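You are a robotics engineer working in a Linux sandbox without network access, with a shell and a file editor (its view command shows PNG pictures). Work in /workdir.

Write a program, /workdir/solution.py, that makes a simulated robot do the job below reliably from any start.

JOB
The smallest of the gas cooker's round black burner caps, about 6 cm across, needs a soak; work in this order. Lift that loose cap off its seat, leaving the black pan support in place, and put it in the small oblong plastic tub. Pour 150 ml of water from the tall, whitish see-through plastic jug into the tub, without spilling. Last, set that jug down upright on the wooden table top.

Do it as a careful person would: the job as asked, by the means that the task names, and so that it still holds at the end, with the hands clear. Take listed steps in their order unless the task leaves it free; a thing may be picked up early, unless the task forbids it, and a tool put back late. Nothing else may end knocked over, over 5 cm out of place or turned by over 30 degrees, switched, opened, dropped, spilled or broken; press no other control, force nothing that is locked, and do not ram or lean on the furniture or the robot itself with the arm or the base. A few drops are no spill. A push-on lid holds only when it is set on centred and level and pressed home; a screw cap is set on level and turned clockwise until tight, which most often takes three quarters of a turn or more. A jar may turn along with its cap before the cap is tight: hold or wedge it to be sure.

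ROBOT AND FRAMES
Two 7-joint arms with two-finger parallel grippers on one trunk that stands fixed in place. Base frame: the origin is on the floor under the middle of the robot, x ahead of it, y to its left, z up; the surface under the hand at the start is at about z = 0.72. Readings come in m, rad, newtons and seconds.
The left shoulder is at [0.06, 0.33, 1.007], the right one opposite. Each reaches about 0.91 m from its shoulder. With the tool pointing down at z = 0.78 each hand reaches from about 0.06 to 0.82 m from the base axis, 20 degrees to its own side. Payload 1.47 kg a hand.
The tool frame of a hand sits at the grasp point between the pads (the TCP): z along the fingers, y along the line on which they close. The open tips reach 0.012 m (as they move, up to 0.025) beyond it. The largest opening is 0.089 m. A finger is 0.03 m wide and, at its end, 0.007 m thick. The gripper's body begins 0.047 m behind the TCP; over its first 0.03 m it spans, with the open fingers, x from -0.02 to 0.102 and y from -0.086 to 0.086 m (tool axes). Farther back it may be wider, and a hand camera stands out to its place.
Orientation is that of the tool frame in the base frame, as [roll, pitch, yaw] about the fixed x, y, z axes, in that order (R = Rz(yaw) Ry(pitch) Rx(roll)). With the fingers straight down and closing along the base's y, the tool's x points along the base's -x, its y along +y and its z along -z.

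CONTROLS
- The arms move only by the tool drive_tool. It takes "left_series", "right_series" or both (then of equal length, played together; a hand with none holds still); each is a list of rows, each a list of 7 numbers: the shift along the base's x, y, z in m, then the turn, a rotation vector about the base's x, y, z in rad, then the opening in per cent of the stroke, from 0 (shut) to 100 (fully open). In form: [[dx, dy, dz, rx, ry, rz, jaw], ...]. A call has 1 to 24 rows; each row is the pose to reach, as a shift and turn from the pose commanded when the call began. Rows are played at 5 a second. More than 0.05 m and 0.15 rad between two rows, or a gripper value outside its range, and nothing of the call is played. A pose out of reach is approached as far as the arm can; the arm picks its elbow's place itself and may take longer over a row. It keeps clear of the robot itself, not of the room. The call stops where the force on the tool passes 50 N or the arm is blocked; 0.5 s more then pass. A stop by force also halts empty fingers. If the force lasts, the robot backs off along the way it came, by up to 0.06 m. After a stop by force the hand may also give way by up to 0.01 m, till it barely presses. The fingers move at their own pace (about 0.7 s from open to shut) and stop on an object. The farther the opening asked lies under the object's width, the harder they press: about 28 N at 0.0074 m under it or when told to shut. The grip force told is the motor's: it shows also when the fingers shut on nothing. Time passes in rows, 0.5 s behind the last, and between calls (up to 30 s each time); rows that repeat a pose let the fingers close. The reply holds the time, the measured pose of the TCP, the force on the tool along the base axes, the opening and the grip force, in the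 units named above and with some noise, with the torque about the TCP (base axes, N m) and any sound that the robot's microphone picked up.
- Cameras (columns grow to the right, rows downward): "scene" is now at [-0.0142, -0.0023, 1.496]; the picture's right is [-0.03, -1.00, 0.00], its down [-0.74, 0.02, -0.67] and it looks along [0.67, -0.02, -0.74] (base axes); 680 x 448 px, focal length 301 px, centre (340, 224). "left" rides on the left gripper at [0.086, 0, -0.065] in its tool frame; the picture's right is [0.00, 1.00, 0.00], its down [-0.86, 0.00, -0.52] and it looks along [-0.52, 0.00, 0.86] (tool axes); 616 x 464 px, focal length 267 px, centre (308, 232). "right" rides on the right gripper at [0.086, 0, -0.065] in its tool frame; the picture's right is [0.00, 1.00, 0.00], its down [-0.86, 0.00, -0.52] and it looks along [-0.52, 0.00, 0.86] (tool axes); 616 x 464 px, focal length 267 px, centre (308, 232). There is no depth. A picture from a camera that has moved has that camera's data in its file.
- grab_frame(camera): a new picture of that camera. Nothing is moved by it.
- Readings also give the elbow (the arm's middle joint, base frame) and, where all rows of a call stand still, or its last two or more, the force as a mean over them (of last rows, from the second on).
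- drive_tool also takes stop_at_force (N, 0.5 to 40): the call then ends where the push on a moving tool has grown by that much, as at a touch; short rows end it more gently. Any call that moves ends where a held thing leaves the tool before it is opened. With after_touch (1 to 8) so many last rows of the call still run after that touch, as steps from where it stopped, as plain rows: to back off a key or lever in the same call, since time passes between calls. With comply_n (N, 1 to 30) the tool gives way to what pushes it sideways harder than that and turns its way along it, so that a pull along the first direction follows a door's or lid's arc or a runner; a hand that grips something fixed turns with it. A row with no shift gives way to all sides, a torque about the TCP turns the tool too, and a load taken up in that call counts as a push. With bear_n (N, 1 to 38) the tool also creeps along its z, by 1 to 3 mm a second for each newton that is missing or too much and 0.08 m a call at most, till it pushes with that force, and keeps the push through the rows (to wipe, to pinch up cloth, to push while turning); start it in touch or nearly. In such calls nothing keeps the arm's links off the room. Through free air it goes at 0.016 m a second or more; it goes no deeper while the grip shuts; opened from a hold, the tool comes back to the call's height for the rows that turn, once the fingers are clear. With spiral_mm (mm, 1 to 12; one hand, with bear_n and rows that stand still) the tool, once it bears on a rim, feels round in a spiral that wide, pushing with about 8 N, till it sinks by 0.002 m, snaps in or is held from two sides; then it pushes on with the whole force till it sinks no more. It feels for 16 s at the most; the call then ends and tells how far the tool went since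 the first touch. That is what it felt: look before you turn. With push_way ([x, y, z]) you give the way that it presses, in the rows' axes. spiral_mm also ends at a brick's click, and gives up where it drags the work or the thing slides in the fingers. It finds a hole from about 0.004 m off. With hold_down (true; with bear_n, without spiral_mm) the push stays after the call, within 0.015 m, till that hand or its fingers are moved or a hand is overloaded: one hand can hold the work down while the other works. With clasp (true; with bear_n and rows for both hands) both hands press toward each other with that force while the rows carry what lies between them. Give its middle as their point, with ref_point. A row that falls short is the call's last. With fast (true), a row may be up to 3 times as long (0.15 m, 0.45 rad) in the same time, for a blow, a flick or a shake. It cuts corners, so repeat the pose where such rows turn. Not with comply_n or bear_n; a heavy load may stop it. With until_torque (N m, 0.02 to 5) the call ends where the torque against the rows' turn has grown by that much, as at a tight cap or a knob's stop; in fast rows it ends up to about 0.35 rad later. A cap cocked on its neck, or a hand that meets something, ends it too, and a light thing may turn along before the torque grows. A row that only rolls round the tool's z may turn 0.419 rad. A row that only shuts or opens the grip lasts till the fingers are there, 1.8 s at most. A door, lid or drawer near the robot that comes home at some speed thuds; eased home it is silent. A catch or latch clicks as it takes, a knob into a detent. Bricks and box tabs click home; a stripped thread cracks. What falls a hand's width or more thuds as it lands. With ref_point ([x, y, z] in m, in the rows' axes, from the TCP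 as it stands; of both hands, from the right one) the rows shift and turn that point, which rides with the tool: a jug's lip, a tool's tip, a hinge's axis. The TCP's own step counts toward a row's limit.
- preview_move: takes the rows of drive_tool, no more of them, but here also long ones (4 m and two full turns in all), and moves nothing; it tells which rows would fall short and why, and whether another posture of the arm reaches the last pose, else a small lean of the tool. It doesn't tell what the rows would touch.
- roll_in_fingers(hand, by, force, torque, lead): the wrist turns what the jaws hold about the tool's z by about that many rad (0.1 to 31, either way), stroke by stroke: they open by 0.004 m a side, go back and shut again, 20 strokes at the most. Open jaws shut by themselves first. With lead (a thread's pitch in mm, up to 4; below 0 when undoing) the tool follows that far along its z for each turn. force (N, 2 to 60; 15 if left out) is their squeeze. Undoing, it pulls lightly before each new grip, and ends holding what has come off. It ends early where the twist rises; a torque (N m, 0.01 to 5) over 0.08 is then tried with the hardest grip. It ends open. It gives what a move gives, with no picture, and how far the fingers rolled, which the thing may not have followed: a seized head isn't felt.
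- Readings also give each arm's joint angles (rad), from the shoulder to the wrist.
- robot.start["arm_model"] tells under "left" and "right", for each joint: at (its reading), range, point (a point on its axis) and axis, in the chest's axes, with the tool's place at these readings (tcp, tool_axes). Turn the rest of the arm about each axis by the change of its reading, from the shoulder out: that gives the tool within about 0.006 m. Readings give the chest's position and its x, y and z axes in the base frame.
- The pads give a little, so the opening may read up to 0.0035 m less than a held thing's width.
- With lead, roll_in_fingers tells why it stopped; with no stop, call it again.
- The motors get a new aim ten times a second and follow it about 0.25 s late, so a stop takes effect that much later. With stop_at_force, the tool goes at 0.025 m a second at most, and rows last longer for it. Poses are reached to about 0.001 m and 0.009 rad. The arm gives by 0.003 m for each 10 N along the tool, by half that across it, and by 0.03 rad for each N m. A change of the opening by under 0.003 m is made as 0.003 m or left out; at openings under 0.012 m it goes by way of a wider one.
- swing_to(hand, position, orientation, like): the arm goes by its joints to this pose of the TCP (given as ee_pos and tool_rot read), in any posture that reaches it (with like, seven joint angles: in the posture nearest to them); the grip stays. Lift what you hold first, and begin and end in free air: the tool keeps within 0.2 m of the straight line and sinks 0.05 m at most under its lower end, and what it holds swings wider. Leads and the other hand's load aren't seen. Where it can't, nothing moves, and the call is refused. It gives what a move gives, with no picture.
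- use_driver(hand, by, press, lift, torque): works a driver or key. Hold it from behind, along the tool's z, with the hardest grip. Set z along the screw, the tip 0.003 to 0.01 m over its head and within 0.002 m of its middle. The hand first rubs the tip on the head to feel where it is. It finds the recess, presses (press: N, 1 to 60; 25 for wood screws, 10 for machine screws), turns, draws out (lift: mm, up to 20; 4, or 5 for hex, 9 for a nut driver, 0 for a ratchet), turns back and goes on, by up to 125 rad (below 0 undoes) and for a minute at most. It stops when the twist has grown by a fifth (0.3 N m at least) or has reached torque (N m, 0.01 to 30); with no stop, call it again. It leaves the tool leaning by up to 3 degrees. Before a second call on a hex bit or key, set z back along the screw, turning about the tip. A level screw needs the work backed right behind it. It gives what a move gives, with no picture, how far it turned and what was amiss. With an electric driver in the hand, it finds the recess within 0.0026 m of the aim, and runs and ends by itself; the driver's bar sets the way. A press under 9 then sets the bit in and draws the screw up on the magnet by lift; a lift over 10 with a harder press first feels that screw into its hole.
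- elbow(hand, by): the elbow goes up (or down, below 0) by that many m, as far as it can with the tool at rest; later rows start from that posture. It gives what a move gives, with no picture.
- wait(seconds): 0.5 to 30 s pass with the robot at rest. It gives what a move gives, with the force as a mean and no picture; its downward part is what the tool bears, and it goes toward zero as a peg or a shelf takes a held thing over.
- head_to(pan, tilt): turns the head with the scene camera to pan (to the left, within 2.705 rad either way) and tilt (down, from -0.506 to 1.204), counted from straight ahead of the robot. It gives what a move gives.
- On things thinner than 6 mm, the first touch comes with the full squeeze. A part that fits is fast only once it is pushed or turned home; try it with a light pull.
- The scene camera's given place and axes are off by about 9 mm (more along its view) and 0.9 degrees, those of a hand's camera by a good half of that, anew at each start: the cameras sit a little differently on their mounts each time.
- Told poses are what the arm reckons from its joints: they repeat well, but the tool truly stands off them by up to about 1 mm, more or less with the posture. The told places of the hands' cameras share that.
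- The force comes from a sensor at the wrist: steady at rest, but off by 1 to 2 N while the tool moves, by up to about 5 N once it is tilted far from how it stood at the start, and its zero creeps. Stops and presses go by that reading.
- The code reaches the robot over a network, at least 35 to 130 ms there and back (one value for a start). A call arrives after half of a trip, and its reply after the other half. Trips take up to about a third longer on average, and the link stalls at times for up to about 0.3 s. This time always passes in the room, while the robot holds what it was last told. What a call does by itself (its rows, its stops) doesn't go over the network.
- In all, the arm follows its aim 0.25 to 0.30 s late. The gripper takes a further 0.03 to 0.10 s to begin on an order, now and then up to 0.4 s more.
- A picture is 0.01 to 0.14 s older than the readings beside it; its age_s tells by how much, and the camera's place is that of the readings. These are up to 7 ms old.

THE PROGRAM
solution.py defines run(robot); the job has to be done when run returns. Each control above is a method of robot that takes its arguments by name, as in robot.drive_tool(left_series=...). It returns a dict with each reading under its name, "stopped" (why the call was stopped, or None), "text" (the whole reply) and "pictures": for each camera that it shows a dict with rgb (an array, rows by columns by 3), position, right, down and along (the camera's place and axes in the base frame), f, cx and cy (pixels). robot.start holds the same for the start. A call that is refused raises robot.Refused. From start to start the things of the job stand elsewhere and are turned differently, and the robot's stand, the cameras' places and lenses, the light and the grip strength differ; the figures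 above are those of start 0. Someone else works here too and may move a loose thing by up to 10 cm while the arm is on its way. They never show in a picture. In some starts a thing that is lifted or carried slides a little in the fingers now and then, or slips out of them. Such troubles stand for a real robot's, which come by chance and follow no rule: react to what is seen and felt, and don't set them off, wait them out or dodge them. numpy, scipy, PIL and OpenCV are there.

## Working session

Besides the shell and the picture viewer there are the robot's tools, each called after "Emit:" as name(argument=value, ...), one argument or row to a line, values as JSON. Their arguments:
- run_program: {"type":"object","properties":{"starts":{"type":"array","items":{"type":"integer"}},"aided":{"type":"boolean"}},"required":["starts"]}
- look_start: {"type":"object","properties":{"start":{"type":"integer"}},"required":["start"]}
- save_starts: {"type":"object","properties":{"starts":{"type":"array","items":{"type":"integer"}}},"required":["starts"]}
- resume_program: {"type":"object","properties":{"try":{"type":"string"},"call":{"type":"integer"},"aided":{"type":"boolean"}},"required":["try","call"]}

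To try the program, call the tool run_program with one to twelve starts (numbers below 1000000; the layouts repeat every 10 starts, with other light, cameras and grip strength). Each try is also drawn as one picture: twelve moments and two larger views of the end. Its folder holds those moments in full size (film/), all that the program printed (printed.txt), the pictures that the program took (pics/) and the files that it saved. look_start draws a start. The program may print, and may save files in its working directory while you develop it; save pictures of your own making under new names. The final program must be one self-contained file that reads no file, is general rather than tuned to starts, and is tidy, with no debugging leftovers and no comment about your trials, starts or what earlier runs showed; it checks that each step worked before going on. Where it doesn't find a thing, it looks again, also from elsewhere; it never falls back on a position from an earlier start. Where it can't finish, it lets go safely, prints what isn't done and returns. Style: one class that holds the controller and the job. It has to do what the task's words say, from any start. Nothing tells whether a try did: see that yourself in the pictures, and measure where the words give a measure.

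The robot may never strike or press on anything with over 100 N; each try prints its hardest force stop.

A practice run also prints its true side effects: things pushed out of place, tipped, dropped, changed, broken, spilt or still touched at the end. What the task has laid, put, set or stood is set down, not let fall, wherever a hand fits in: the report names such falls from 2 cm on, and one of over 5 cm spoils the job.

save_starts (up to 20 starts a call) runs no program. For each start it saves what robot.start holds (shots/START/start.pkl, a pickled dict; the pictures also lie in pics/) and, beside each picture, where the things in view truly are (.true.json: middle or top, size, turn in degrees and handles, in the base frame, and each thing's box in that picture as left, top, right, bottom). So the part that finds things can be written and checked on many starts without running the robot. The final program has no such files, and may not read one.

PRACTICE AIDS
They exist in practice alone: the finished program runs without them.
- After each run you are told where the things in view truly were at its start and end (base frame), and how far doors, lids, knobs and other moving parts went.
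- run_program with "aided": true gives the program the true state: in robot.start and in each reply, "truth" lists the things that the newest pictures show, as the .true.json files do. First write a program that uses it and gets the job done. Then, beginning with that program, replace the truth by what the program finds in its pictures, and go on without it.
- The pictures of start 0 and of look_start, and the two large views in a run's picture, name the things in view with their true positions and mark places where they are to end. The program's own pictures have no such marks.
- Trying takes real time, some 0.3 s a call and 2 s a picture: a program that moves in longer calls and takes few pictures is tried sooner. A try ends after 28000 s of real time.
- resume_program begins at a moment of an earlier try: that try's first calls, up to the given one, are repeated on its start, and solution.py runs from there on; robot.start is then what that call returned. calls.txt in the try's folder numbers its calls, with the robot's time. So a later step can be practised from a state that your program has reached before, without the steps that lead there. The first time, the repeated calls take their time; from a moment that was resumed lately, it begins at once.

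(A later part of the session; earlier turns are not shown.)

```bash
cd /workdir; sed -n 330,900p dev/core.py
```

```text
        self.troubles = (RuntimeError, robot.Refused)
        self.jaw = {"left": OPEN, "right": OPEN}
        self.mount = {camera: np.eye(4) for camera in ("scene", "left", "right")}
        self.tub = self.jug = None
        self.room_map = None        # over the table's cells: the distance to what is not bare wood
        self.cap_hand = None        # the hand that holds the cap
        self.jug_in_hand = None     # the jug's pose in the left tool's frame while it is held
        self.first_fill = None
        self.poured = 0.0
        self.crest_error = 0.0      # rad by which the jug pours later than its shape suggests

    def run(self):
        steps = [("looking over the table", self.survey),
                 ("putting the cap in the tub", self.cap_into_tub),
                 ("pouring 150 ml into the tub", self.pour),
                 ("standing the jug on the table", self.finish)]
        for k, (name, step) in enumerate(steps):
            if not self.attempt(name, step):
                self.attempt("letting go", self.let_go)
                print("Not done: " + "; ".join(name for name, _ in steps[k:]) + ".")
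                return
        print(f"Done: the cap soaks in {self.poured:.0f} ml and the jug stands on the table.")

    def attempt(self, name, step, tries=5):
        """Runs a step until it works. Each step begins by looking at how things stand."""
        for _ in range(tries):
            try:
                step()
                return True
            except self.troubles as trouble:
                print(f"Trouble in {name}: {trouble}")
        return False

    # ------------------------------------------------------------------------------------ moving

    def call(self, control, **arguments):
        self.state = getattr(self.robot, control)(**arguments)
        return self.state

    def tool(self, hand):
        axes = Rotation.from_euler("xyz", self.state[hand + "_tool_rot"]).as_matrix()
        return pose(self.state[hand + "_ee_pos"], axes)

    def opening(self, hand):
        return float(np.clip(self.state[hand + "_opening"], 0, STROKE))

    def load(self, hand, seconds=1.0):
        """The weight on a hand at rest, in newtons, including the sensor's offset."""
        return -self.call("wait", seconds=seconds)[hand + "_mean force"][2]

    def rows(self, hand, start, poses):
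        return [[*map(float, m[:3, 3] - start[:3, 3]), *map(float, turn_of(m[:3, :3] @ start[:3, :3].T)),
                 self.jaw[hand]] for m in poses]

    def play(self, hand, poses, **options):
        """Drives through poses, one a row. Gives the reason if the arm was stopped."""
        start = self.tool(hand)
        size = int(np.ceil(len(poses) / np.ceil(len(poses) / 18)))
        for k in range(0, len(poses), size):
            part = poses[k:k + size]
            if self.call("drive_tool", **{hand + "_series": self.rows(hand, start, part)}, **options)["stopped"]:
                return self.state["stopped"]
            start = part[-1]
        return None

    def path(self, hand, targets, step, angle):
        poses = [self.tool(hand)]
        for target in targets:
            poses += between(poses[-1], target, step, angle)
        return poses[1:]

    def move(self, hand, *targets, step=0.04, angle=0.13):
        """Goes through free air by way of the targets, and checks that the last one was reached."""
        for _ in range(2):
            stopped = self.play(hand, self.path(hand, targets, step, angle) + [targets[-1]])
            if stopped:
                raise RuntimeError(f"the {hand} arm was stopped: {stopped}")
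            miss = np.linalg.inv(self.tool(hand)) @ targets[-1]
            if np.linalg.norm(miss[:3, 3]) < 0.006 and np.linalg.norm(turn_of(miss[:3, :3])) < 0.04:
                return
            targets = targets[-1:]
        raise RuntimeError(f"the {hand} hand fell short of its aim")

    def feel(self, hand, target, step=0.002, force=2.5):
        """Creeps toward a pose and tells whether something was touched on the way."""
        return self.play(hand, self.path(hand, [target], step, 0.02), stop_at_force=force) is not None

    def grip(self, hand, jaw):
        self.jaw[hand] = jaw
        self.call("drive_tool", **{hand + "_series": [[0, 0, 0, 0, 0, 0, jaw]]})

    def roll_toward(self, hand, target):
        """Rolls the tool in place to face like the target, the way round that its last joint allows."""
        here = self.tool(hand)
        spin = Rotation.from_matrix(here[:3, :3].T @ target[:3, :3]).as_quat()
        swing = wrap(self.bearing(hand, target) - self.bearing(hand, here))
        joint = self.state[hand + "_joint angles"][6] + swing
        angle = wrap(2 * np.arctan2(spin[2], spin[3]))
        if abs(joint + angle) > 3.0 and abs(wrap(joint + angle)) < abs(joint + angle):
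            angle -= np.copysign(2 * np.pi, angle)
        while abs(angle) > 0.3:
            part, here = np.clip(angle, -2.8, 2.8), self.tool(hand)
            stopped = self.play(hand, between(here, here @ pose(axes=turn([0, 0, part])), 1.0, 0.36))
            if stopped:
                raise RuntimeError(f"the {hand} wrist was stopped: {stopped}")
            angle -= part

    def reaches(self, hand, *targets):
        """Asks the arm whether it can go through these poses from where it is."""
        poses = self.path(hand, targets, 1.0, 1.0)
        reply = self.robot.preview_move(**{hand + "_series": self.rows(hand, self.tool(hand), poses)})
        return "short" not in reply["text"]

    @staticmethod
    def bearing(hand, at):
        x, y, _ = at[:3, 3] - SHOULDER[hand]
        return float(np.arctan2(y, x))

    @staticmethod
    def stretch(hand, at):
        return apart(at, pose(SHOULDER[hand]))

    def from_above(self, hand, place, yaw):
        """The tool pose that points down at a place, leaning outward as little as the reach demands."""
        at = pose(place)
        lean = np.clip((self.stretch(hand, at) - REACH_DOWN) / 0.25, 0, 0.4)
        bearing = self.bearing(hand, at)
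        leaning = turn(lean * np.array([np.sin(bearing), -np.cos(bearing), 0]))
        return pose(place, leaning @ turn([0, 0, yaw]) @ FINGERS_DOWN)

    def park(self, hand):
        """Takes an empty hand to where it hides nothing and its camera overlooks the table."""
        here, goal = self.tool(hand), PARK[hand]
        if np.allclose(here, goal, atol=0.02) and self.jaw[hand] == OPEN:
            return
        if here[2, 2] < -0.8:
            self.move(hand, at_height(here, max(here[2, 3], SEAT + 0.07)))
            over = pose([*goal[:2, 3], max(here[2, 3], goal[2, 3])], here[:3, :3])
            self.move(hand, pose([min(here[0, 3], 0.42), here[1, 3], self.tool(hand)[2, 3]], here[:3, :3]), over)
            self.jaw[hand] = OPEN
            self.roll_toward(hand, goal if hand == "right" else self.from_above(hand, over[:3, 3], 2.4))
        else:
            self.move(hand, here @ pose([0, 0, -0.07]))
            self.jaw[hand] = OPEN
        self.move(hand, goal)

    # ----------------------------------------------------------------------------------- looking

    def view(self, camera, picture):
        axes = Rotation.from_matrix(np.column_stack([picture[k] for k in ("right", "down", "along")])).as_matrix()
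        rgb = cv2.GaussianBlur(np.asarray(picture["rgb"], np.float32), (0, 0), 0.7)
        clear = np.zeros(rgb.shape[:2], np.float32)
        clear[4:-4, 4:-4] = 1
        return dict(pose=pose(picture["position"], axes) @ self.mount[camera], f=picture["f"],
                    centre=np.array([picture["cx"], picture["cy"]]) - 0.5,
                    rgb=rgb, red=rgb[..., 0].copy(), blue=rgb[..., 2].copy(), clear=clear)

    def picture(self, camera):
        return self.robot.grab_frame(camera=camera)["pictures"][camera]

    def look(self, camera):
        """A new view, in which the robot's own parts are marked as hiding what lies behind them."""
        view = self.view(camera, self.picture(camera))
        if camera == "scene":
            ball = np.vstack([ring(0.06, 0, 12), ring(0.04, 0.045, 6), ring(0.04, -0.045, 6)])
            for hand in ("left", "right"):
                tool = self.tool(hand)
                joints = [SHOULDER[hand], self.state[hand + "_elbow"], *moved(tool, [[0, 0, -0.27], [0, 0, -0.09]])]
                for a, b in zip(joints, joints[1:]):
                    paint(view, view["clear"], np.vstack([ball + a, ball + b]), 0)
                paint(view, view["clear"], moved(tool, box([-0.02, 0.03], [-0.07, 0.07], [-0.09, 0.01])), 0)
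        else:
            for part in finger_boxes(self.opening(camera), FINGER_WITH_LINKS):
                paint(view, view["clear"], moved(self.tool(camera), part), 0)
            paint(view, view["clear"], moved(self.tool(camera), box([0, 0.03], [-0.09, 0.09], [-0.047])), 0)
        return view

    def calibrate(self, hand):
        """Finds how a hand's camera sits on its mount from where it sees the open fingers."""
        fingers = dict(parts=finger_boxes(self.opening(hand), FINGER), channel="red", polarity=-1)
        self.mount[hand] = np.eye(4)
        view = self.view(hand, self.picture(hand))
        view["pose"] = told = np.linalg.inv(self.tool(hand)) @ view["pose"]
        guess, _ = search([view], fingers, [np.eye(4)], [0.016] * 3, 0.002)
        seen, share = fit([view], fingers, guess, np.array([0.004] * 3 + [0.006] * 3), told[:3, 3])
        if share < 0.45:
            self.move(hand, pose([-0.03, 0, 0.02]) @ self.tool(hand))
            raise RuntimeError(f"the {hand} camera does not show the fingers clearly")
        self.mount[hand] = np.linalg.inv(told) @ np.linalg.inv(seen) @ told

    def survey(self):
        """Clears the view, calibrates the cameras, and finds the tub, the bare table and the jug."""
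        self.call("head_to", pan=0.1, tilt=0.92)
        for hand in ("left", "right"):
            self.park(hand)
            self.calibrate(hand)
        self.mount["scene"] = np.eye(4)
        self.tub = None
        scene, rough = self.sight(TUB, [TABLE], np.arange(12) * np.pi / 12, 0.6)
        self.tub = self.refine_tub([self.look("left"), self.look("right")], rough, 0.04)
        if self.tub is None:
            raise RuntimeError("the hand cameras do not see the tub")
        offset = (self.tub[:3, 3] - rough[:3, 3]) @ scene["pose"][:3, :3]
        self.mount["scene"] = pose(offset)
        scene["pose"] = scene["pose"] @ self.mount["scene"]
        self.map_table(scene)
        self.jug = self.sight_jug()

    def sight(self, shape, heights, yaws, least):
        """Looks for a shape all over the worktop with the scene camera, turning the head if need be."""
        guesses = [upright(WORKTOP + z * UP, yaw) for z in heights for yaw in yaws]
        for pan, tilt in ((None, None), (0.45, 0.85), (-0.25, 0.85), (0.1, 0.92)):
            if pan is not None:
                self.call("head_to", pan=pan, tilt=tilt)
            view = self.look("scene")
            guess, score = search([view], shape, guesses, [0.33, 0.55, 0], 0.008 if shape is CAP else 0.012)
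            found, share = fit([view], shape, guess, np.array([0.01, 0.01, 1e-4, 1e-4, 1e-4, 0.15]), reach=4)
            if score > 0.45 and share > least:
                return view, found
        raise RuntimeError("the scene camera does not show what it looks for")

    def refine_tub(self, views, guess, reach):
        """The tub's pose from a search round a guess, or None."""
        yaws = yaw_of(guess) + np.arange(-2, 3) * np.pi / 12
        near, _ = search(views, TUB, [upright(guess[:3, 3], yaw) for yaw in yaws], [reach, reach, 0], 0.01)
        tub, share = fit(views, TUB, near, np.array([0.01, 0.01, 0.0005, 1e-4, 1e-4, 0.15]), reach=10)
        return tub if share > 0.5 else None

    def find_tub(self, *cameras):
        """Looks for the tub anew and tells whether it still stands where it stood."""
        views = [self.look(camera) for camera in ("scene",) + cameras]
        for view, camera in zip(views, ("scene",) + cameras):
            if self.jug_in_hand is not None:
                paint(view, view["clear"], moved(self.held_jug(), JUG["parts"][0]), 0)
            if self.cap_hand == camera:
                paint(view, view["clear"], moved(self.tool(camera), ring(0.038, 0.011)), 0)
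        before, tub = self.tub, self.refine_tub(views, self.tub, 0.13)
        if tub is None:
            tub = self.sight(TUB, [before[2, 3]], np.arange(12) * np.pi / 12, 0.6)[1]
        self.tub = tub
        return apart(tub, before) < 0.008 and abs(wrap(yaw_of(tub) - yaw_of(before), np.pi)) < 0.12

    def sight_jug(self):
        """The standing jug's rough pose. Its handle is taken to face the robot until a hand looks."""
        return self.sight(JUG_BODY, [PAN_SUPPORT, self.tub[2, 3]], [0.0], 0.45)[1]

    def map_table(self, scene):
        """Marks the cells that have the colour of the wood round the tub, the tub's own included."""
        uv = project(scene, CELLS)
        colour = np.log(sample(cv2.medianBlur(scene["rgb"], 5), uv) + 8)
        clear = sample(scene["clear"], uv) > 0.5
        distance = np.linalg.norm(CELLS[..., :2] - self.tub[:2, 3], axis=-1)
        tint = colour - np.median(colour[clear & (distance > 0.11) & (distance < 0.2) & (CELLS[..., 0] < 0.5)], 0)
        red, green, blue = np.moveaxis(tint, -1, 0)
        wood = clear & (np.abs(red - green) < 0.09) & (np.abs(blue - green) < 0.16) & (np.abs(green) < 0.5)
        under_tub = np.zeros_like(scene["clear"])
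        paint(scene, under_tub, moved(self.tub, TUB["parts"][0] * [1.25, 1.2, 1]), 1)
        wood = cv2.medianBlur((wood | (sample(under_tub, uv) > 0.5)).astype(np.uint8), 5)
        wood[[0, -1]] = wood[:, [0, -1]] = 0
        self.room_map = cv2.distanceTransform(wood, cv2.DIST_L2, 5) * CELL

    def room(self, points):
        """The least distance from any of the points, seen from above, to what is not bare table."""
        return float(sample(self.room_map, (points[None, :, 1::-1] - CELLS[0, 0, 1::-1]) / CELL).min())

    def bare_spot(self, near, radius):
        """The place on the table nearest to a wish with so much room, away from the tub and the jug."""
        room = np.minimum(self.room_map, np.linalg.norm(CELLS[..., :2] - self.tub[:2, 3], axis=-1) - 0.11)
        if self.jug_in_hand is None:
            room = np.minimum(room, np.linalg.norm(CELLS[..., :2] - self.jug[:2, 3], axis=-1) - 0.18)
        cost = np.linalg.norm(CELLS[..., :2] - near, axis=-1) + 20 * np.maximum(radius - room, 0)
        cell = np.unravel_index(cost.argmin(), cost.shape)
        if room[cell] < 0.7 * radius:
            raise RuntimeError("there is no free place on the table")
        return np.array([*CELLS[cell][:2], self.tub[2, 3]])

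    # ----------------------------------------------------------------------------------- the cap

    def cap_into_tub(self):
        for _ in range(3):
            if self.cap_hand and not self.holds_cap():
                self.cap_hand = None
            if self.cap_hand is None:
                self.clear_view()
                cap = self.sight(CAP, [SEAT, HOB, self.tub[2, 3] + 0.002], [0.0], 0.55)[1]
                self.find_tub("right")
                if self.cap_in_tub():
                    return
                self.take_cap(cap)
            self.deliver_cap()
        raise RuntimeError("the cap is not in the tub")

    def clear_view(self):
        self.park("right")
        if self.jug_in_hand is None:
            self.park("left")

    def holds_cap(self):
        return abs(self.opening(self.cap_hand) - 2 * CAP_RADIUS) < 0.008

    def cap_in_tub(self):
        """Whether the scene camera shows the cap on the tub's floor."""
        view = self.look("scene")
        cap, score = search([view], CAP, [raised(self.tub, 0.003)], [0.06, 0.06, 0], 0.006)
        x, y, _ = moved(np.linalg.inv(self.tub), cap[:3, 3])
        return score > 0.6 and abs(x) < 0.03 and abs(y) < 0.055

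    def clear_jug_from(self, poses):
        """Lifts the jug aside, if the right hand would pass too near it on its way through the poses."""
        if self.jug_in_hand is not None:
            return
        self.jug = self.sight_jug()
        way = [m for a, b in zip(poses, poses[1:]) for m in between(a, b, 0.02, 0.3)]
        hand = np.vstack([moved(m, HAND_OUTLINE) for m in way])[:, :2]
        body, handle = moved(self.jug, [[0, 0, 0], [-0.1, 0, 0]])[:, :2]
        if min(np.linalg.norm(hand - body, axis=1).min() - 0.062,
               np.linalg.norm(hand - handle, axis=1).min() - 0.03) < 0.025:
            self.take_jug()
            self.carry_jug(self.aside())

    def aside(self):
        """Where the jug waits while the right hand works at the tub."""
        return upright([0.45, max(0.42, self.tub[1, 3] + 0.27), PAN_SUPPORT + 0.04], 0.0, REST_TILT)

    def take_cap(self, cap):
        on_table = cap[2, 3] < HOB - 0.02
        hand = "right"
        if self.stretch("right", cap) > REACH_DOWN + 0.08 or (
                self.stretch("right", self.tub) > REACH_DOWN and self.stretch("left", cap) < REACH_DOWN - 0.03):
            hand = "left"
            self.stand_jug()
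        yaw = self.roomy_yaw(hand, cap, np.arange(-0.8, 3.3, 0.2)) if on_table else -np.pi / 4
        hover = raised(self.from_above(hand, cap[:3, 3], yaw), 0.075 if on_table else 0.065)
        first_look = raised(hover, 0.04)
        first_look[:2, 3] += 0.03 * unit(SHOULDER[hand][:2] - cap[:2, 3])
        gate = pose([min(cap[0, 3], 0.40), cap[1, 3] - 0.04 * (hand == "right"), SEAT + 0.13], hover[:3, :3])
        if hand == "right":
            self.clear_jug_from([gate, first_look, hover])
        else:
            self.move(hand, self.from_above(hand, PARK[hand][:3, 3], 2.4))
        self.roll_toward(hand, hover)
        self.move(hand, gate, first_look)

        views = [self.look(hand)]
        cap = self.refine_cap(views, cap, 0.11)
        if not on_table:
            yaw += prong_yaw(views[0], cap)
        for _ in range(3):
            self.jaw[hand] = ROUND_CAP
            self.move(hand, raised(self.from_above(hand, cap[:3, 3], yaw), 0.06))
            before, cap = cap, self.refine_cap([self.look(hand)], cap, 0.04)
            if apart(cap, before) < 0.006:
                break

        grasp = self.from_above(hand, cap[:3, 3], yaw)
        tips = 0.012 + finger_advance(2 * CAP_RADIUS)
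        grasp = grasp @ pose([0, 0, 0.004 + CAP_RADIUS * abs(grasp[2, 1]) - tips])
        self.move(hand, raised(grasp, 0.018), step=0.015)
        if self.feel(hand, raised(grasp, -0.005 * on_table)):
            if self.tool(hand)[2, 3] > grasp[2, 3] + 0.005:
                raise RuntimeError("the fingers met something beside the cap")
            self.move(hand, raised(self.tool(hand), 0.0065))
        self.grip(hand, SHUT)
        self.cap_hand = hand
        if not self.holds_cap():
            self.cap_hand = None
            self.grip(hand, ROUND_CAP)
            raise RuntimeError("the fingers did not close on the cap")
        self.move(hand, raised(self.tool(hand), 0.012), step=0.004)
        self.move(hand, at_height(self.tool(hand), self.carry_height(on_table)), step=0.015)
        if not on_table:
            self.move(hand, at_height(gate, self.carry_height(False)), step=0.03)

    def carry_height(self, over_table):
        """The height of the tool that carries the cap just clear of the tub, or of the pan support."""
        return self.tub[2, 3] + TUB_HEIGHT + 0.042 if over_table else PAN_SUPPORT + 0.048

    def refine_cap(self, views, guess, reach):
        heights = [raised(guess, z) for z in (-0.024, -0.012, 0, 0.012)]
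        near, score = search(views, CAP, heights, [reach, reach, 0], 0.005)
        cap, share = fit(views, CAP, near, np.array([0.01, 0.01, 0.01, 0.01, 0.01, 1e-4]), reach=10)
        if score < 0.45 or share < 0.4:
            raise RuntimeError("the hand camera does not show the cap")
        return pose(cap[:3, 3])

    def roomy_yaw(self, hand, place, yaws, penalties=0.0):
        """Of the yaws within the wrist's range, the one that keeps the lowered hand clearest of things."""
        yaws = np.asarray(yaws, float)
        rooms = [min(0.07, self.room(moved(upright(place[:3, 3], yaw), HAND_OUTLINE))) for yaw in yaws]
        strain = np.abs(wrap(yaws - self.bearing(hand, place) - 0.2))
        return float(yaws[np.argmax(np.array(rooms) - penalties - 0.002 * strain - (strain > 2.85))])

    def deliver_cap(self):
        """Lays the held cap in the tub, or on the table for the other hand if the tub is out of reach."""
        hand = self.cap_hand
        self.find_tub(hand)
        for _ in range(4):
            relay = self.stretch(hand, self.tub) > REACH_DOWN
            if relay:
                floor = self.spot_for_cap(hand)
            else:
                askew = np.tile(np.radians(np.arange(-25, 26, 5)), 2)
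                yaws = yaw_of(self.tub) + askew + np.repeat([0, np.pi], len(askew) // 2)
                yaw = self.roomy_yaw(hand, self.tub, yaws, 0.03 * np.abs(askew))
                floor = self.from_above(hand, self.tub[:3, 3] + 0.003 * UP, yaw)
            self.bring_cap(hand, floor)
            if self.find_tub(hand):
                self.lay_cap(hand, floor)
                return
        raise RuntimeError("the tub keeps moving")

    def spot_for_cap(self, hand):
        spot = self.bare_spot([0.36, 0.04], 0.09)
        return self.from_above(hand, spot, self.roomy_yaw(hand, pose(spot), np.arange(-0.8, 3.3, 0.2)))

    def bring_cap(self, hand, floor):
        """Carries the cap to just over the height of the tub's rim above a place."""
        here = self.tool(hand)
        height = max(here[2, 3], self.carry_height(False))
        if hand == "right":
            self.clear_jug_from([pose(here[:3, 3], floor[:3, :3]), floor])
        if self.jug_in_hand is not None:
            self.carry_jug(self.aside())
        if np.linalg.norm(turn_of(here[:3, :3].T @ floor[:3, :3])) > 0.5 or apart(here, floor) > 0.02:
            self.move(hand, at_height(here, height))
            self.roll_toward(hand, floor)
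            self.move(hand, at_height(floor, height), step=0.03)

    def lay_cap(self, hand, floor):
        """Lowers the cap until it is felt to touch, and lets go."""
        resting = floor @ pose([0, 0, -0.012 - finger_advance(2 * CAP_RADIUS)])
        self.move(hand, raised(resting, TUB_HEIGHT + 0.015), step=0.02)
        touched = self.feel(hand, raised(resting, 0.014), step=0.005, force=3.0)
        if touched or not self.feel(hand, raised(resting, -0.012)) or not self.holds_cap():
            self.move(hand, at_height(floor, self.carry_height(False)), step=0.02)
            raise RuntimeError("the cap did not come to rest where it should")
        self.grip(hand, OFF_CAP)
        self.cap_hand = None
        self.move(hand, raised(self.tool(hand), 0.06), step=0.015)

    # ----------------------------------------------------------------------------------- the jug

    def held_jug(self):
        return self.tool("left") @ self.jug_in_hand

    def holding(self, jug):
        """The tool pose that puts the held jug in a pose."""
        return jug @ np.linalg.inv(self.jug_in_hand)

    def check_jug(self):
        if self.jug_in_hand is not None and not 0.008 < self.opening("left") < 0.026:
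            self.jug_in_hand = None
            self.grip("left", ROUND_HANDLE)
            raise RuntimeError("the jug's handle is not between the fingers")

    def refine_jug(self, guess, reach, yaws):
        view = self.look("left")
        body, _ = search([view], JUG_BODY, [guess], [reach, reach, 0], 0.008)
        turned = [upright(body[:3, 3], yaw_of(guess) + yaw) for yaw in yaws]
        near, _ = search([view], JUG, turned, [0.012, 0.012, 0.004], 0.004)
        jug, share = fit([view], JUG, near, np.array([0.005, 0.005, 0.003, 0.002, 0.002, 0.1]), reach=12)
        if share < 0.5:
            raise RuntimeError("the hand camera does not show the jug")
        return upright(jug[:3, 3], yaw_of(jug))

    def take_jug(self):
        """Grips the upright part of the handle from the side, just under its bend, and lifts the jug."""
        self.check_jug()
        if self.jug_in_hand is not None:
            return
        self.park("left")
        jug = self.sight_jug()
        self.move("left", jug @ pose([0.02, 0.22, 0.06]) @ HANDLE_GRIP)
        jug = self.refine_jug(jug, 0.12, np.radians(np.arange(-90, 91, 7.5)))
        for gap in (0.13, 0.06):
            for _ in range(3):
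                self.jaw["left"] = OPEN if gap > 0.1 else ROUND_HANDLE
                self.move("left", jug @ pose([0, gap, 0]) @ HANDLE_GRIP, step=0.025)
                before, jug = jug, self.refine_jug(jug, 0.016, np.radians([-6, -3, 0, 3, 6]))
                if apart(jug, before) < 0.005:
                    break
        self.jug = jug
        self.move("left", jug @ pose([0, 0.045, 0]) @ HANDLE_GRIP, step=0.01)
        if self.feel("left", jug @ HANDLE_GRIP, step=0.004, force=3.0):
            raise RuntimeError("the fingers met something beside the handle")
        self.grip("left", SHUT)
        self.jug_in_hand = np.linalg.inv(HANDLE_GRIP)
        self.check_jug()
        self.move("left", raised(self.tool("left"), 0.01), raised(self.tool("left"), 0.04), step=0.008)
        self.watch_jug()

    def watch_jug(self):
        """Measures how the jug sits in the fingers now, and gives the view that shows it."""
        self.check_jug()
        view = self.look("left")
        spread, pivot = np.array([0.002, 0.003, 0.004, 0.04, 0.025, 0.04]), HANDLE_GRIP[:3, 3]
        jug, share = fit([view], JUG, self.held_jug(), spread, pivot, reach=16)
        if share < 0.7:
            swings = [pose(pivot) @ pose(axes=turn([roll, 0, yaw])) @ pose(-pivot)
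                      for roll in (-0.14, -0.07, 0, 0.07, 0.14) for yaw in (-0.07, 0, 0.07)]
            near, _ = search([view], JUG, [self.held_jug() @ m for m in swings], [0.009] * 3, 0.003)
            jug, share = max((jug, share), fit([view], JUG, near, spread, pivot, reach=16), key=lambda r: r[1])
        if share < 0.45:
            raise RuntimeError("the hand camera does not show how the jug is held")
        self.jug_in_hand = np.linalg.inv(self.tool("left")) @ jug
        return view

    def carry_jug(self, goal):
        """Takes the held jug to a pose, high enough to pass over the cooker and the tub."""
        jug = self.held_jug()
        targets = [goal]
        if apart(jug, goal) > 0.05:
            height = max(jug[2, 3], goal[2, 3], PAN_SUPPORT + 0.035)
            targets = [at_height(jug, height), at_height(goal, height), goal]
        self.move("left", *map(self.holding, targets), step=0.025, angle=0.07)
        self.check_jug()

    def headings(self, jug_at):
        """Headings for a held jug, of which jug_at gives the pose, those first that suit the arm best."""
        def strain(heading):
            wrist = jug_at(heading) @ HANDLE_GRIP @ pose([0, 0, -0.25])
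            return abs(self.stretch("left", wrist) - 0.38)
        return sorted(np.radians(np.arange(-90, 21, 10)), key=strain)

    def stand_jug(self):
        """Stands the held jug on a bare part of the table, by touch, and takes the hand away."""
        self.check_jug()
        if self.jug_in_hand is None:
            return
        if tilt_of(self.held_jug()) > 2 * REST_TILT:
            self.tip_to(REST_TILT)
        for _ in range(3):
            spot = self.bare_spot([0.44, 0.12], 0.085)
            options = (upright(spot, heading) for heading in self.headings(lambda h: upright(spot, h)))
            goal = next((m for m in options if self.reaches("left", self.holding(raised(m, 0.14)), self.holding(m))),
                        None)
            if goal is None:
                raise RuntimeError("the arm does not reach a free place on the table")
            self.carry_jug(raised(goal, TUB_HEIGHT + 0.03))
            self.find_tub("right")
            if apart(self.tub, goal) > 0.175:
                break
        self.watch_jug()
        self.carry_jug(raised(goal, 0.014))
        if not self.feel("left", self.holding(raised(goal, -0.015)), step=0.0015, force=2.0):
            self.carry_jug(raised(goal, 0.08))
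            raise RuntimeError("the jug did not come to rest on the table")
        self.jug = upright(self.held_jug()[:3, 3], yaw_of(self.held_jug()))
        self.grip("left", ROUND_HANDLE)
        self.jug_in_hand = None
        free = self.jug @ pose([0, 0, -0.002]) @ HANDLE_GRIP
        self.move("left", free, free @ pose([0, 0, -0.07]), step=0.01)

    # --------------------------------------------------------------------------------- the water

    def pouring(self, heading, tilt):
        """The jug's pose with its lip over the tub, as low as it clears the rim and the table."""
        lip = self.tub[:3, 3] - 0.012 * np.array([np.cos(heading), np.sin(heading), 0])
        jug = upright(lip, heading, tilt) @ pose(-JUG_LIP)
        x, y, z = moved(np.linalg.inv(self.tub) @ jug, JUG_SKIN).T
        over_tub = (np.abs(x) < 0.075) & (np.abs(y) < 0.103)
        return raised(jug, (np.where(over_tub, TUB_HEIGHT, 0.004) - z).max() + 0.013 + 0.02 * np.cos(tilt) ** 2)

    def tip_to(self, tilt, angle=0.09):
        """Tips the jug over the tub, keeping its heading and its lip's place."""
        now, heading = tilt_of(self.held_jug()), yaw_of(self.held_jug())
        tilts = np.linspace(now, tilt, int(abs(tilt - now) / angle) + 2)[1:]
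        self.move("left", *(self.holding(self.pouring(heading, t)) for t in tilts), angle=0.14)
        self.check_jug()

    def face_tub(self):
```

```bash
cd /workdir; sed -n 900,990p dev/core.py; cat dev/t_off.py; cat dev/dv.py; cat dev/mont.py; ls runs runs/004_start0 | head -40
```

```text
    def face_tub(self):
        """Brings the jug to the tub, nearly upright, from a side where it has room to lie down."""
        headings = self.headings(lambda h: self.pouring(h, 0.7))
        rooms = {h: self.room(moved(self.pouring(h, 1.3), JUG["parts"][0])) for h in headings}
        for heading in sorted(headings, key=lambda h: rooms[h] < min(0.05, max(rooms[h] for h in headings[:4]))):
            way = [self.pouring(heading, tilt) for tilt in (REST_TILT, 0.8, 1.45)]
            if self.reaches("left", *map(self.holding, [at_height(way[0], PAN_SUPPORT + 0.04)] + way)):
                self.carry_jug(way[0])
                return
        raise RuntimeError("the arm cannot tip the jug over the tub")

    def read_water(self, expected=None):
        """The water in the nearly upright jug by its line (None if unseen), and the weight on the hand."""
        weight = self.load("left", 1.5) * ML_PER_NEWTON
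        view = self.watch_jug()
        jug = self.held_jug()
        level = water_line(view, jug, 0.008, 0.16)
        return (None if level is None else water(tilt_of(jug), 0.0, level)), weight

    def pour(self):
        """Pours most of the amount, measures what went, and tops up until it is right."""
        self.take_jug()
        if tilt_of(self.held_jug()) > 2 * REST_TILT:
            self.tip_to(REST_TILT)
        self.find_tub("right")
        self.face_tub()
        volume, weight = self.read_water()
        if self.first_fill is None:
            self.first_fill = volume
        for _ in range(5):
            self.poured = self.first_fill - volume
            missing = WANTED - self.poured
            if missing < 4:
                return
            expected, tilt = self.dispense(volume, missing - (0.12 * missing if missing > 40 else 0))
            volume, weight = self.read_water()
            self.crest_error += brim_tilt(expected) - brim_tilt(volume)
        raise RuntimeError("the water does not run as it should")

    def dispense(self, volume, amount):
        """Tips the jug until, by the flow law, the amount has run out. Gives what should be left."""
        goal = volume - amount
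        self.tip_to(brim_tilt(volume) + self.crest_error - np.radians(5))
        self.watch_jug()
        if not self.find_tub("right"):
            raise RuntimeError("the tub was moved")
        aim = brim_tilt(goal - 10) + self.crest_error
        clock, tilt = self.state["clock"], tilt_of(self.held_jug())
        for _ in range(12):
            excess = volume - capacity(tilt - self.crest_error)
            if volume - goal < 1:
                break
            if excess < volume - goal + 4:
                self.tip_to(aim, angle=0.012)
                aim += 0.003
            else:
                seconds = FLOW_TIME * np.log(excess / (excess - volume + goal)) - 1.0
                if seconds < 0.5:
                    break
                self.call("wait", seconds=float(seconds))
            now, new_tilt = self.state["clock"], tilt_of(self.held_jug())
            for t in np.interp(np.arange(clock, now, 0.05), [clock, now - 0.5], [tilt, new_tilt]):
                volume -= max(volume - capacity(t - self.crest_error), 0) * 0.05 / FLOW_TIME
            clock, tilt = now, new_tilt
        self.tip_to(REST_TILT)
        return volume, tilt

    # ----------------------------------------------------------------------------------- the end

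    def finish(self):
        self.stand_jug()
        self.clear_view()
        jug, share = fit([self.look("left"), self.look("scene")], JUG, self.jug, np.array([0.005] * 3 + [0.02] * 3))
        if share < 0.4 or jug[2, 2] < 0.99 or abs(jug[2, 3] - self.tub[2, 3]) > 0.015:
            raise RuntimeError("the jug is not seen standing on the table")

    def let_go(self):
        """Puts down whatever the hands hold, on bare table, and takes them away."""
        if self.cap_hand and self.holds_cap():
            floor = self.spot_for_cap(self.cap_hand)
            self.bring_cap(self.cap_hand, floor)
            self.lay_cap(self.cap_hand, floor)
        self.stand_jug()
        self.clear_view()


def run(robot):
    CapSoaker(robot).run()
from dv import *; import core; from core import *; import time
class Fake:
    Refused=ValueError
    def __init__(s,st): s.start=st
    def grab_frame(s,camera): return s.start
    def head_to(s,**k): return s.start
ims=[];labs=[]
for i in range(20):
    st=pickle.load(open(f'shots/{i}/start.pkl','rb')); c=CapSoaker(Fake(st)); T=truth(i); out=[]
    v=c.look('scene')
    for nm,sh,hs,ys in(('clear plastic tub',TUB,[TABLE],np.arange(12)*np.pi/12),('small burner cap',CAP,[SEAT,HOB,TABLE+.002],[0]),('plastic jug',JUG_BODY,[PAN_SUPPORT,TABLE],[0])):
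        t=time.time(); g,sc=search([v],sh,[upright(WORKTOP+z*UP,y) for z in hs for y in ys],[.33,.55,0],.008 if sh is CAP else .012)
        P,q=fit([v],sh,g,np.array([0.01, 0.01, 1e-4, 1e-4, 1e-4, 0.15]),reach=4)
        tr=np.array(T[nm]['centre'])+[.017*(sh is JUG_BODY),0,0]
        out.append('%s %s z%.3f sc %.2f q %.2f %.1fs'%(nm[-3:],((P[:2,3]-tr[:2])*1000).round(0),P[2,3],sc,q,time.time()-t))
        if sh is TUB: c.tub=P
    print(i,' | '.join(out))
    c.map_table(v); o=sample(v['rgb'],project(v,CELLS)).clip(0,255).astype(np.uint8)[...,::-1].copy()
    o=cv2.resize(o,None,fx=1.6,fy=1.6); m=cv2.resize((c.room_map>0).astype(np.uint8),None,fx=1.6,fy=1.6,interpolation=cv2.INTER_NEAREST)
    cv2.drawContours(o,cv2.findContours(m,cv2.RETR_LIST,cv2.CHAIN_APPROX_NONE)[0],-1,(0,255,0),1)
    ims.append(o[::-1,::-1]); labs.append(i)
sheet('dev/c.png',ims,4,labs)
import sys; sys.path.insert(0,'/workdir/dev')
import json, glob, pickle, numpy as np, cv2
np.set_printoptions(precision=4,suppress=True,linewidth=200)
def rawpic(f):
    j=json.load(open(f.replace('.png','.json'))); j={k:(np.array(v) if isinstance(v,list) else v) for k,v in j.items()}
    j['rgb']=cv2.imread(f)[...,::-1].copy(); return j
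def truth(i):
    th={}
    for c in ['scene','left','right']:
        for t in json.load(open(f'/workdir/shots/{i}/pics/000_{c}.true.json'))['things']: th[t['name']]=t
    return th
def draw(view,dbg,sc=3,pad=12,box=None):
    im=np.clip(view['rgb'],0,255).astype(np.uint8)[...,::-1]
    p,uv,n,off,st=dbg[id(view)]
    x0,y0=np.maximum(uv.min(0).astype(int)-pad,0); x1,y1=uv.max(0).astype(int)+pad
    im=im[y0:y1,x0:x1]
    if box: sc=box/max(im.shape[:2])
    im=cv2.resize(im,None,fx=sc,fy=sc,interpolation=cv2.INTER_CUBIC)
    for a,m,o,s in zip(uv,n,off,st):
        q=(a-[x0,y0]+.5)*sc-.5; good=abs(o)<.8 and s>3
        cv2.circle(im,tuple(int(v*8) for v in q),10,(0,255,0) if good else (0,0,255),-1,cv2.LINE_AA,3)
    return im
def sheet(f,ims,cols,labels=None):
    H=max(i.shape[0] for i in ims); W=max(i.shape[1] for i in ims)
    ims=[cv2.copyMakeBorder(np.ascontiguousarray(i),0,H-i.shape[0]+2,0,W-i.shape[1]+2,cv2.BORDER_CONSTANT) for i in ims]
    if labels:
        for i,l in zip(ims,labels): cv2.putText(i,str(l),(3,12),0,.42,(0,0,0),3); cv2.putText(i,str(l),(3,12),0,.42,(0,255,255),1)
    while len(ims)%cols: ims.append(np.zeros_like(ims[0]))
    cv2.imwrite(f,np.vstack([np.hstack(ims[k:k+cols]) for k in range(0,len(ims),cols)]))
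import sys, cv2, numpy as np, os
out=sys.argv[1]; cols=int(sys.argv[2]); sc=float(sys.argv[3]); fs=sys.argv[4:]
ims=[]
for f in fs:
    im=cv2.imread(f); im=cv2.resize(im,None,fx=sc,fy=sc,interpolation=cv2.INTER_AREA if sc<1 else cv2.INTER_CUBIC)
    lab='/'.join([p for p in f.split('/') if p not in('runs','pics','shots','film')][-2:])
    cv2.putText(im,lab,(3,12),cv2.FONT_HERSHEY_SIMPLEX,0.4,(0,255,255),1); ims.append(im)
H=max(i.shape[0] for i in ims); W=max(i.shape[1] for i in ims)
ims=[cv2.copyMakeBorder(i,0,H-i.shape[0],0,W-i.shape[1],cv2.BORDER_CONSTANT) for i in ims]
while len(ims)%cols: ims.append(np.zeros_like(ims[0]))
cv2.imwrite(out,np.vstack([np.hstack(ims[k:k+cols]) for k in range(0,len(ims),cols)]))
runs:
002_start0
003_start0
004_start0

runs/004_start0:
calls.txt
film
film.png
log.pkl
pics
printed.txt
solution.py
```

View /workdir/start0/pics/000_scene.png

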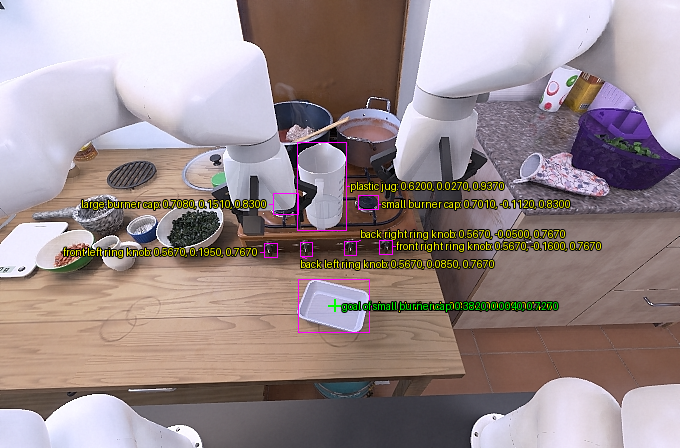

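```bash
cd /workdir; ls runs/003_start0/pics | head -80; cat runs/003_start0/calls.txt | head -70; cat dev/crop.py
```

```text
000_left.json
000_left.png
000_right.json
000_right.png
000_scene.json
000_scene.png
003_right.json
003_right.png
006_right.json
006_right.png
008_right.json
008_right.png
010_right.json
010_right.png
013_right.json
013_right.png
015_right.json
015_right.png
016_scene.json
016_scene.png
019_right.json
019_right.png
029_right.json
029_right.png
035_right.json
035_right.png
039_right.json
039_right.png
041_right.json
041_right.png
045_right.json
045_right.png
048_right.json
048_right.png
052_left.json
052_left.png
054_left.json
054_left.png
058_left.json
058_left.png
059_right.json
059_right.png
063_left.json
063_left.png
069_left.json
069_left.png
070_right.json
070_right.png
071_scene.json
071_scene.png
087_scene.json
087_scene.png
1 2.0 s drive_tool
2 3.2 s drive_tool
3 3.2 s grab_frame
4 5.0 s drive_tool
5 5.1 s grab_frame
6 6.9 s drive_tool
7 6.9 s grab_frame
8 9.5 s drive_tool
9 9.6 s grab_frame
10 11.1 s drive_tool
11 11.1 s grab_frame
12 12.2 s drive_tool
13 12.3 s grab_frame
14 12.3 s grab_frame
15 14.4 s drive_tool
16 15.2 s drive_tool
17 15.2 s grab_frame
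18 17.7 s drive_tool
19 19.2 s drive_tool
20 21.4 s drive_tool
21 25.6 s drive_tool
22 26.6 s drive_tool
23 27.5 s drive_tool
24 29.8 s drive_tool
25 29.9 s grab_frame
26 31.6 s drive_tool
27 33.1 s wait
28 34.9 s drive_tool
29 36.5 s wait
30 36.5 s grab_frame
31 37.7 s drive_tool
32 39.2 s drive_tool
33 39.3 s grab_frame
34 40.9 s drive_tool
35 40.9 s grab_frame
36 42.1 s drive_tool
37 44.5 s drive_tool
38 44.5 s grab_frame
39 45.5 s drive_tool
40 46.9 s drive_tool
41 47.0 s grab_frame
42 49.3 s drive_tool
43 53.5 s drive_tool
44 53.5 s grab_frame
45 55.0 s drive_tool
46 55.1 s grab_frame
47 59.1 s swing_to
48 62.7 s drive_tool
49 62.7 s grab_frame
50 62.8 s grab_frame
51 64.9 s wait
52 66.0 s drive_tool
53 66.1 s grab_frame
54 67.9 s drive_tool
55 70.0 s wait
56 72.0 s wait
57 74.1 s wait
58 74.1 s grab_frame
59 74.2 s grab_frame
60 74.2 s grab_frame
61 77.8 s wait
62 81.4 s wait
63 84.9 s wait
64 88.5 s wait
65 92.0 s wait
66 95.6 s wait
67 99.1 s wait
68 102.7 s wait
69 106.2 s wait
70 109.8 s wait
import sys, cv2
# crop.py out scale file x0 y0 x1 y1 [file x0 y0 x1 y1 ...]
import numpy as np
out=sys.argv[1]; sc=float(sys.argv[2]); a=sys.argv[3:]
ims=[]
while a:
    f=a[0]; x0,y0,x1,y1=map(int,a[1:5]); a=a[5:]
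    im=cv2.imread(f)[y0:y1,x0:x1]
    ims.append(cv2.resize(im,None,fx=sc,fy=sc,interpolation=cv2.INTER_CUBIC))
H=max(i.shape[0] for i in ims)
cv2.imwrite(out,np.hstack([cv2.copyMakeBorder(i,0,H-i.shape[0],0,4,cv2.BORDER_CONSTANT) for i in ims]))
```

```bash
cd /workdir; python3 dev/mont.py dev/m.png 2 1.0 runs/003_start0/pics/016_scene.png runs/003_start0/pics/071_scene.png runs/003_start0/pics/087_scene.png runs/003_start0/pics/035_right.png
```

```text
(no output)
```

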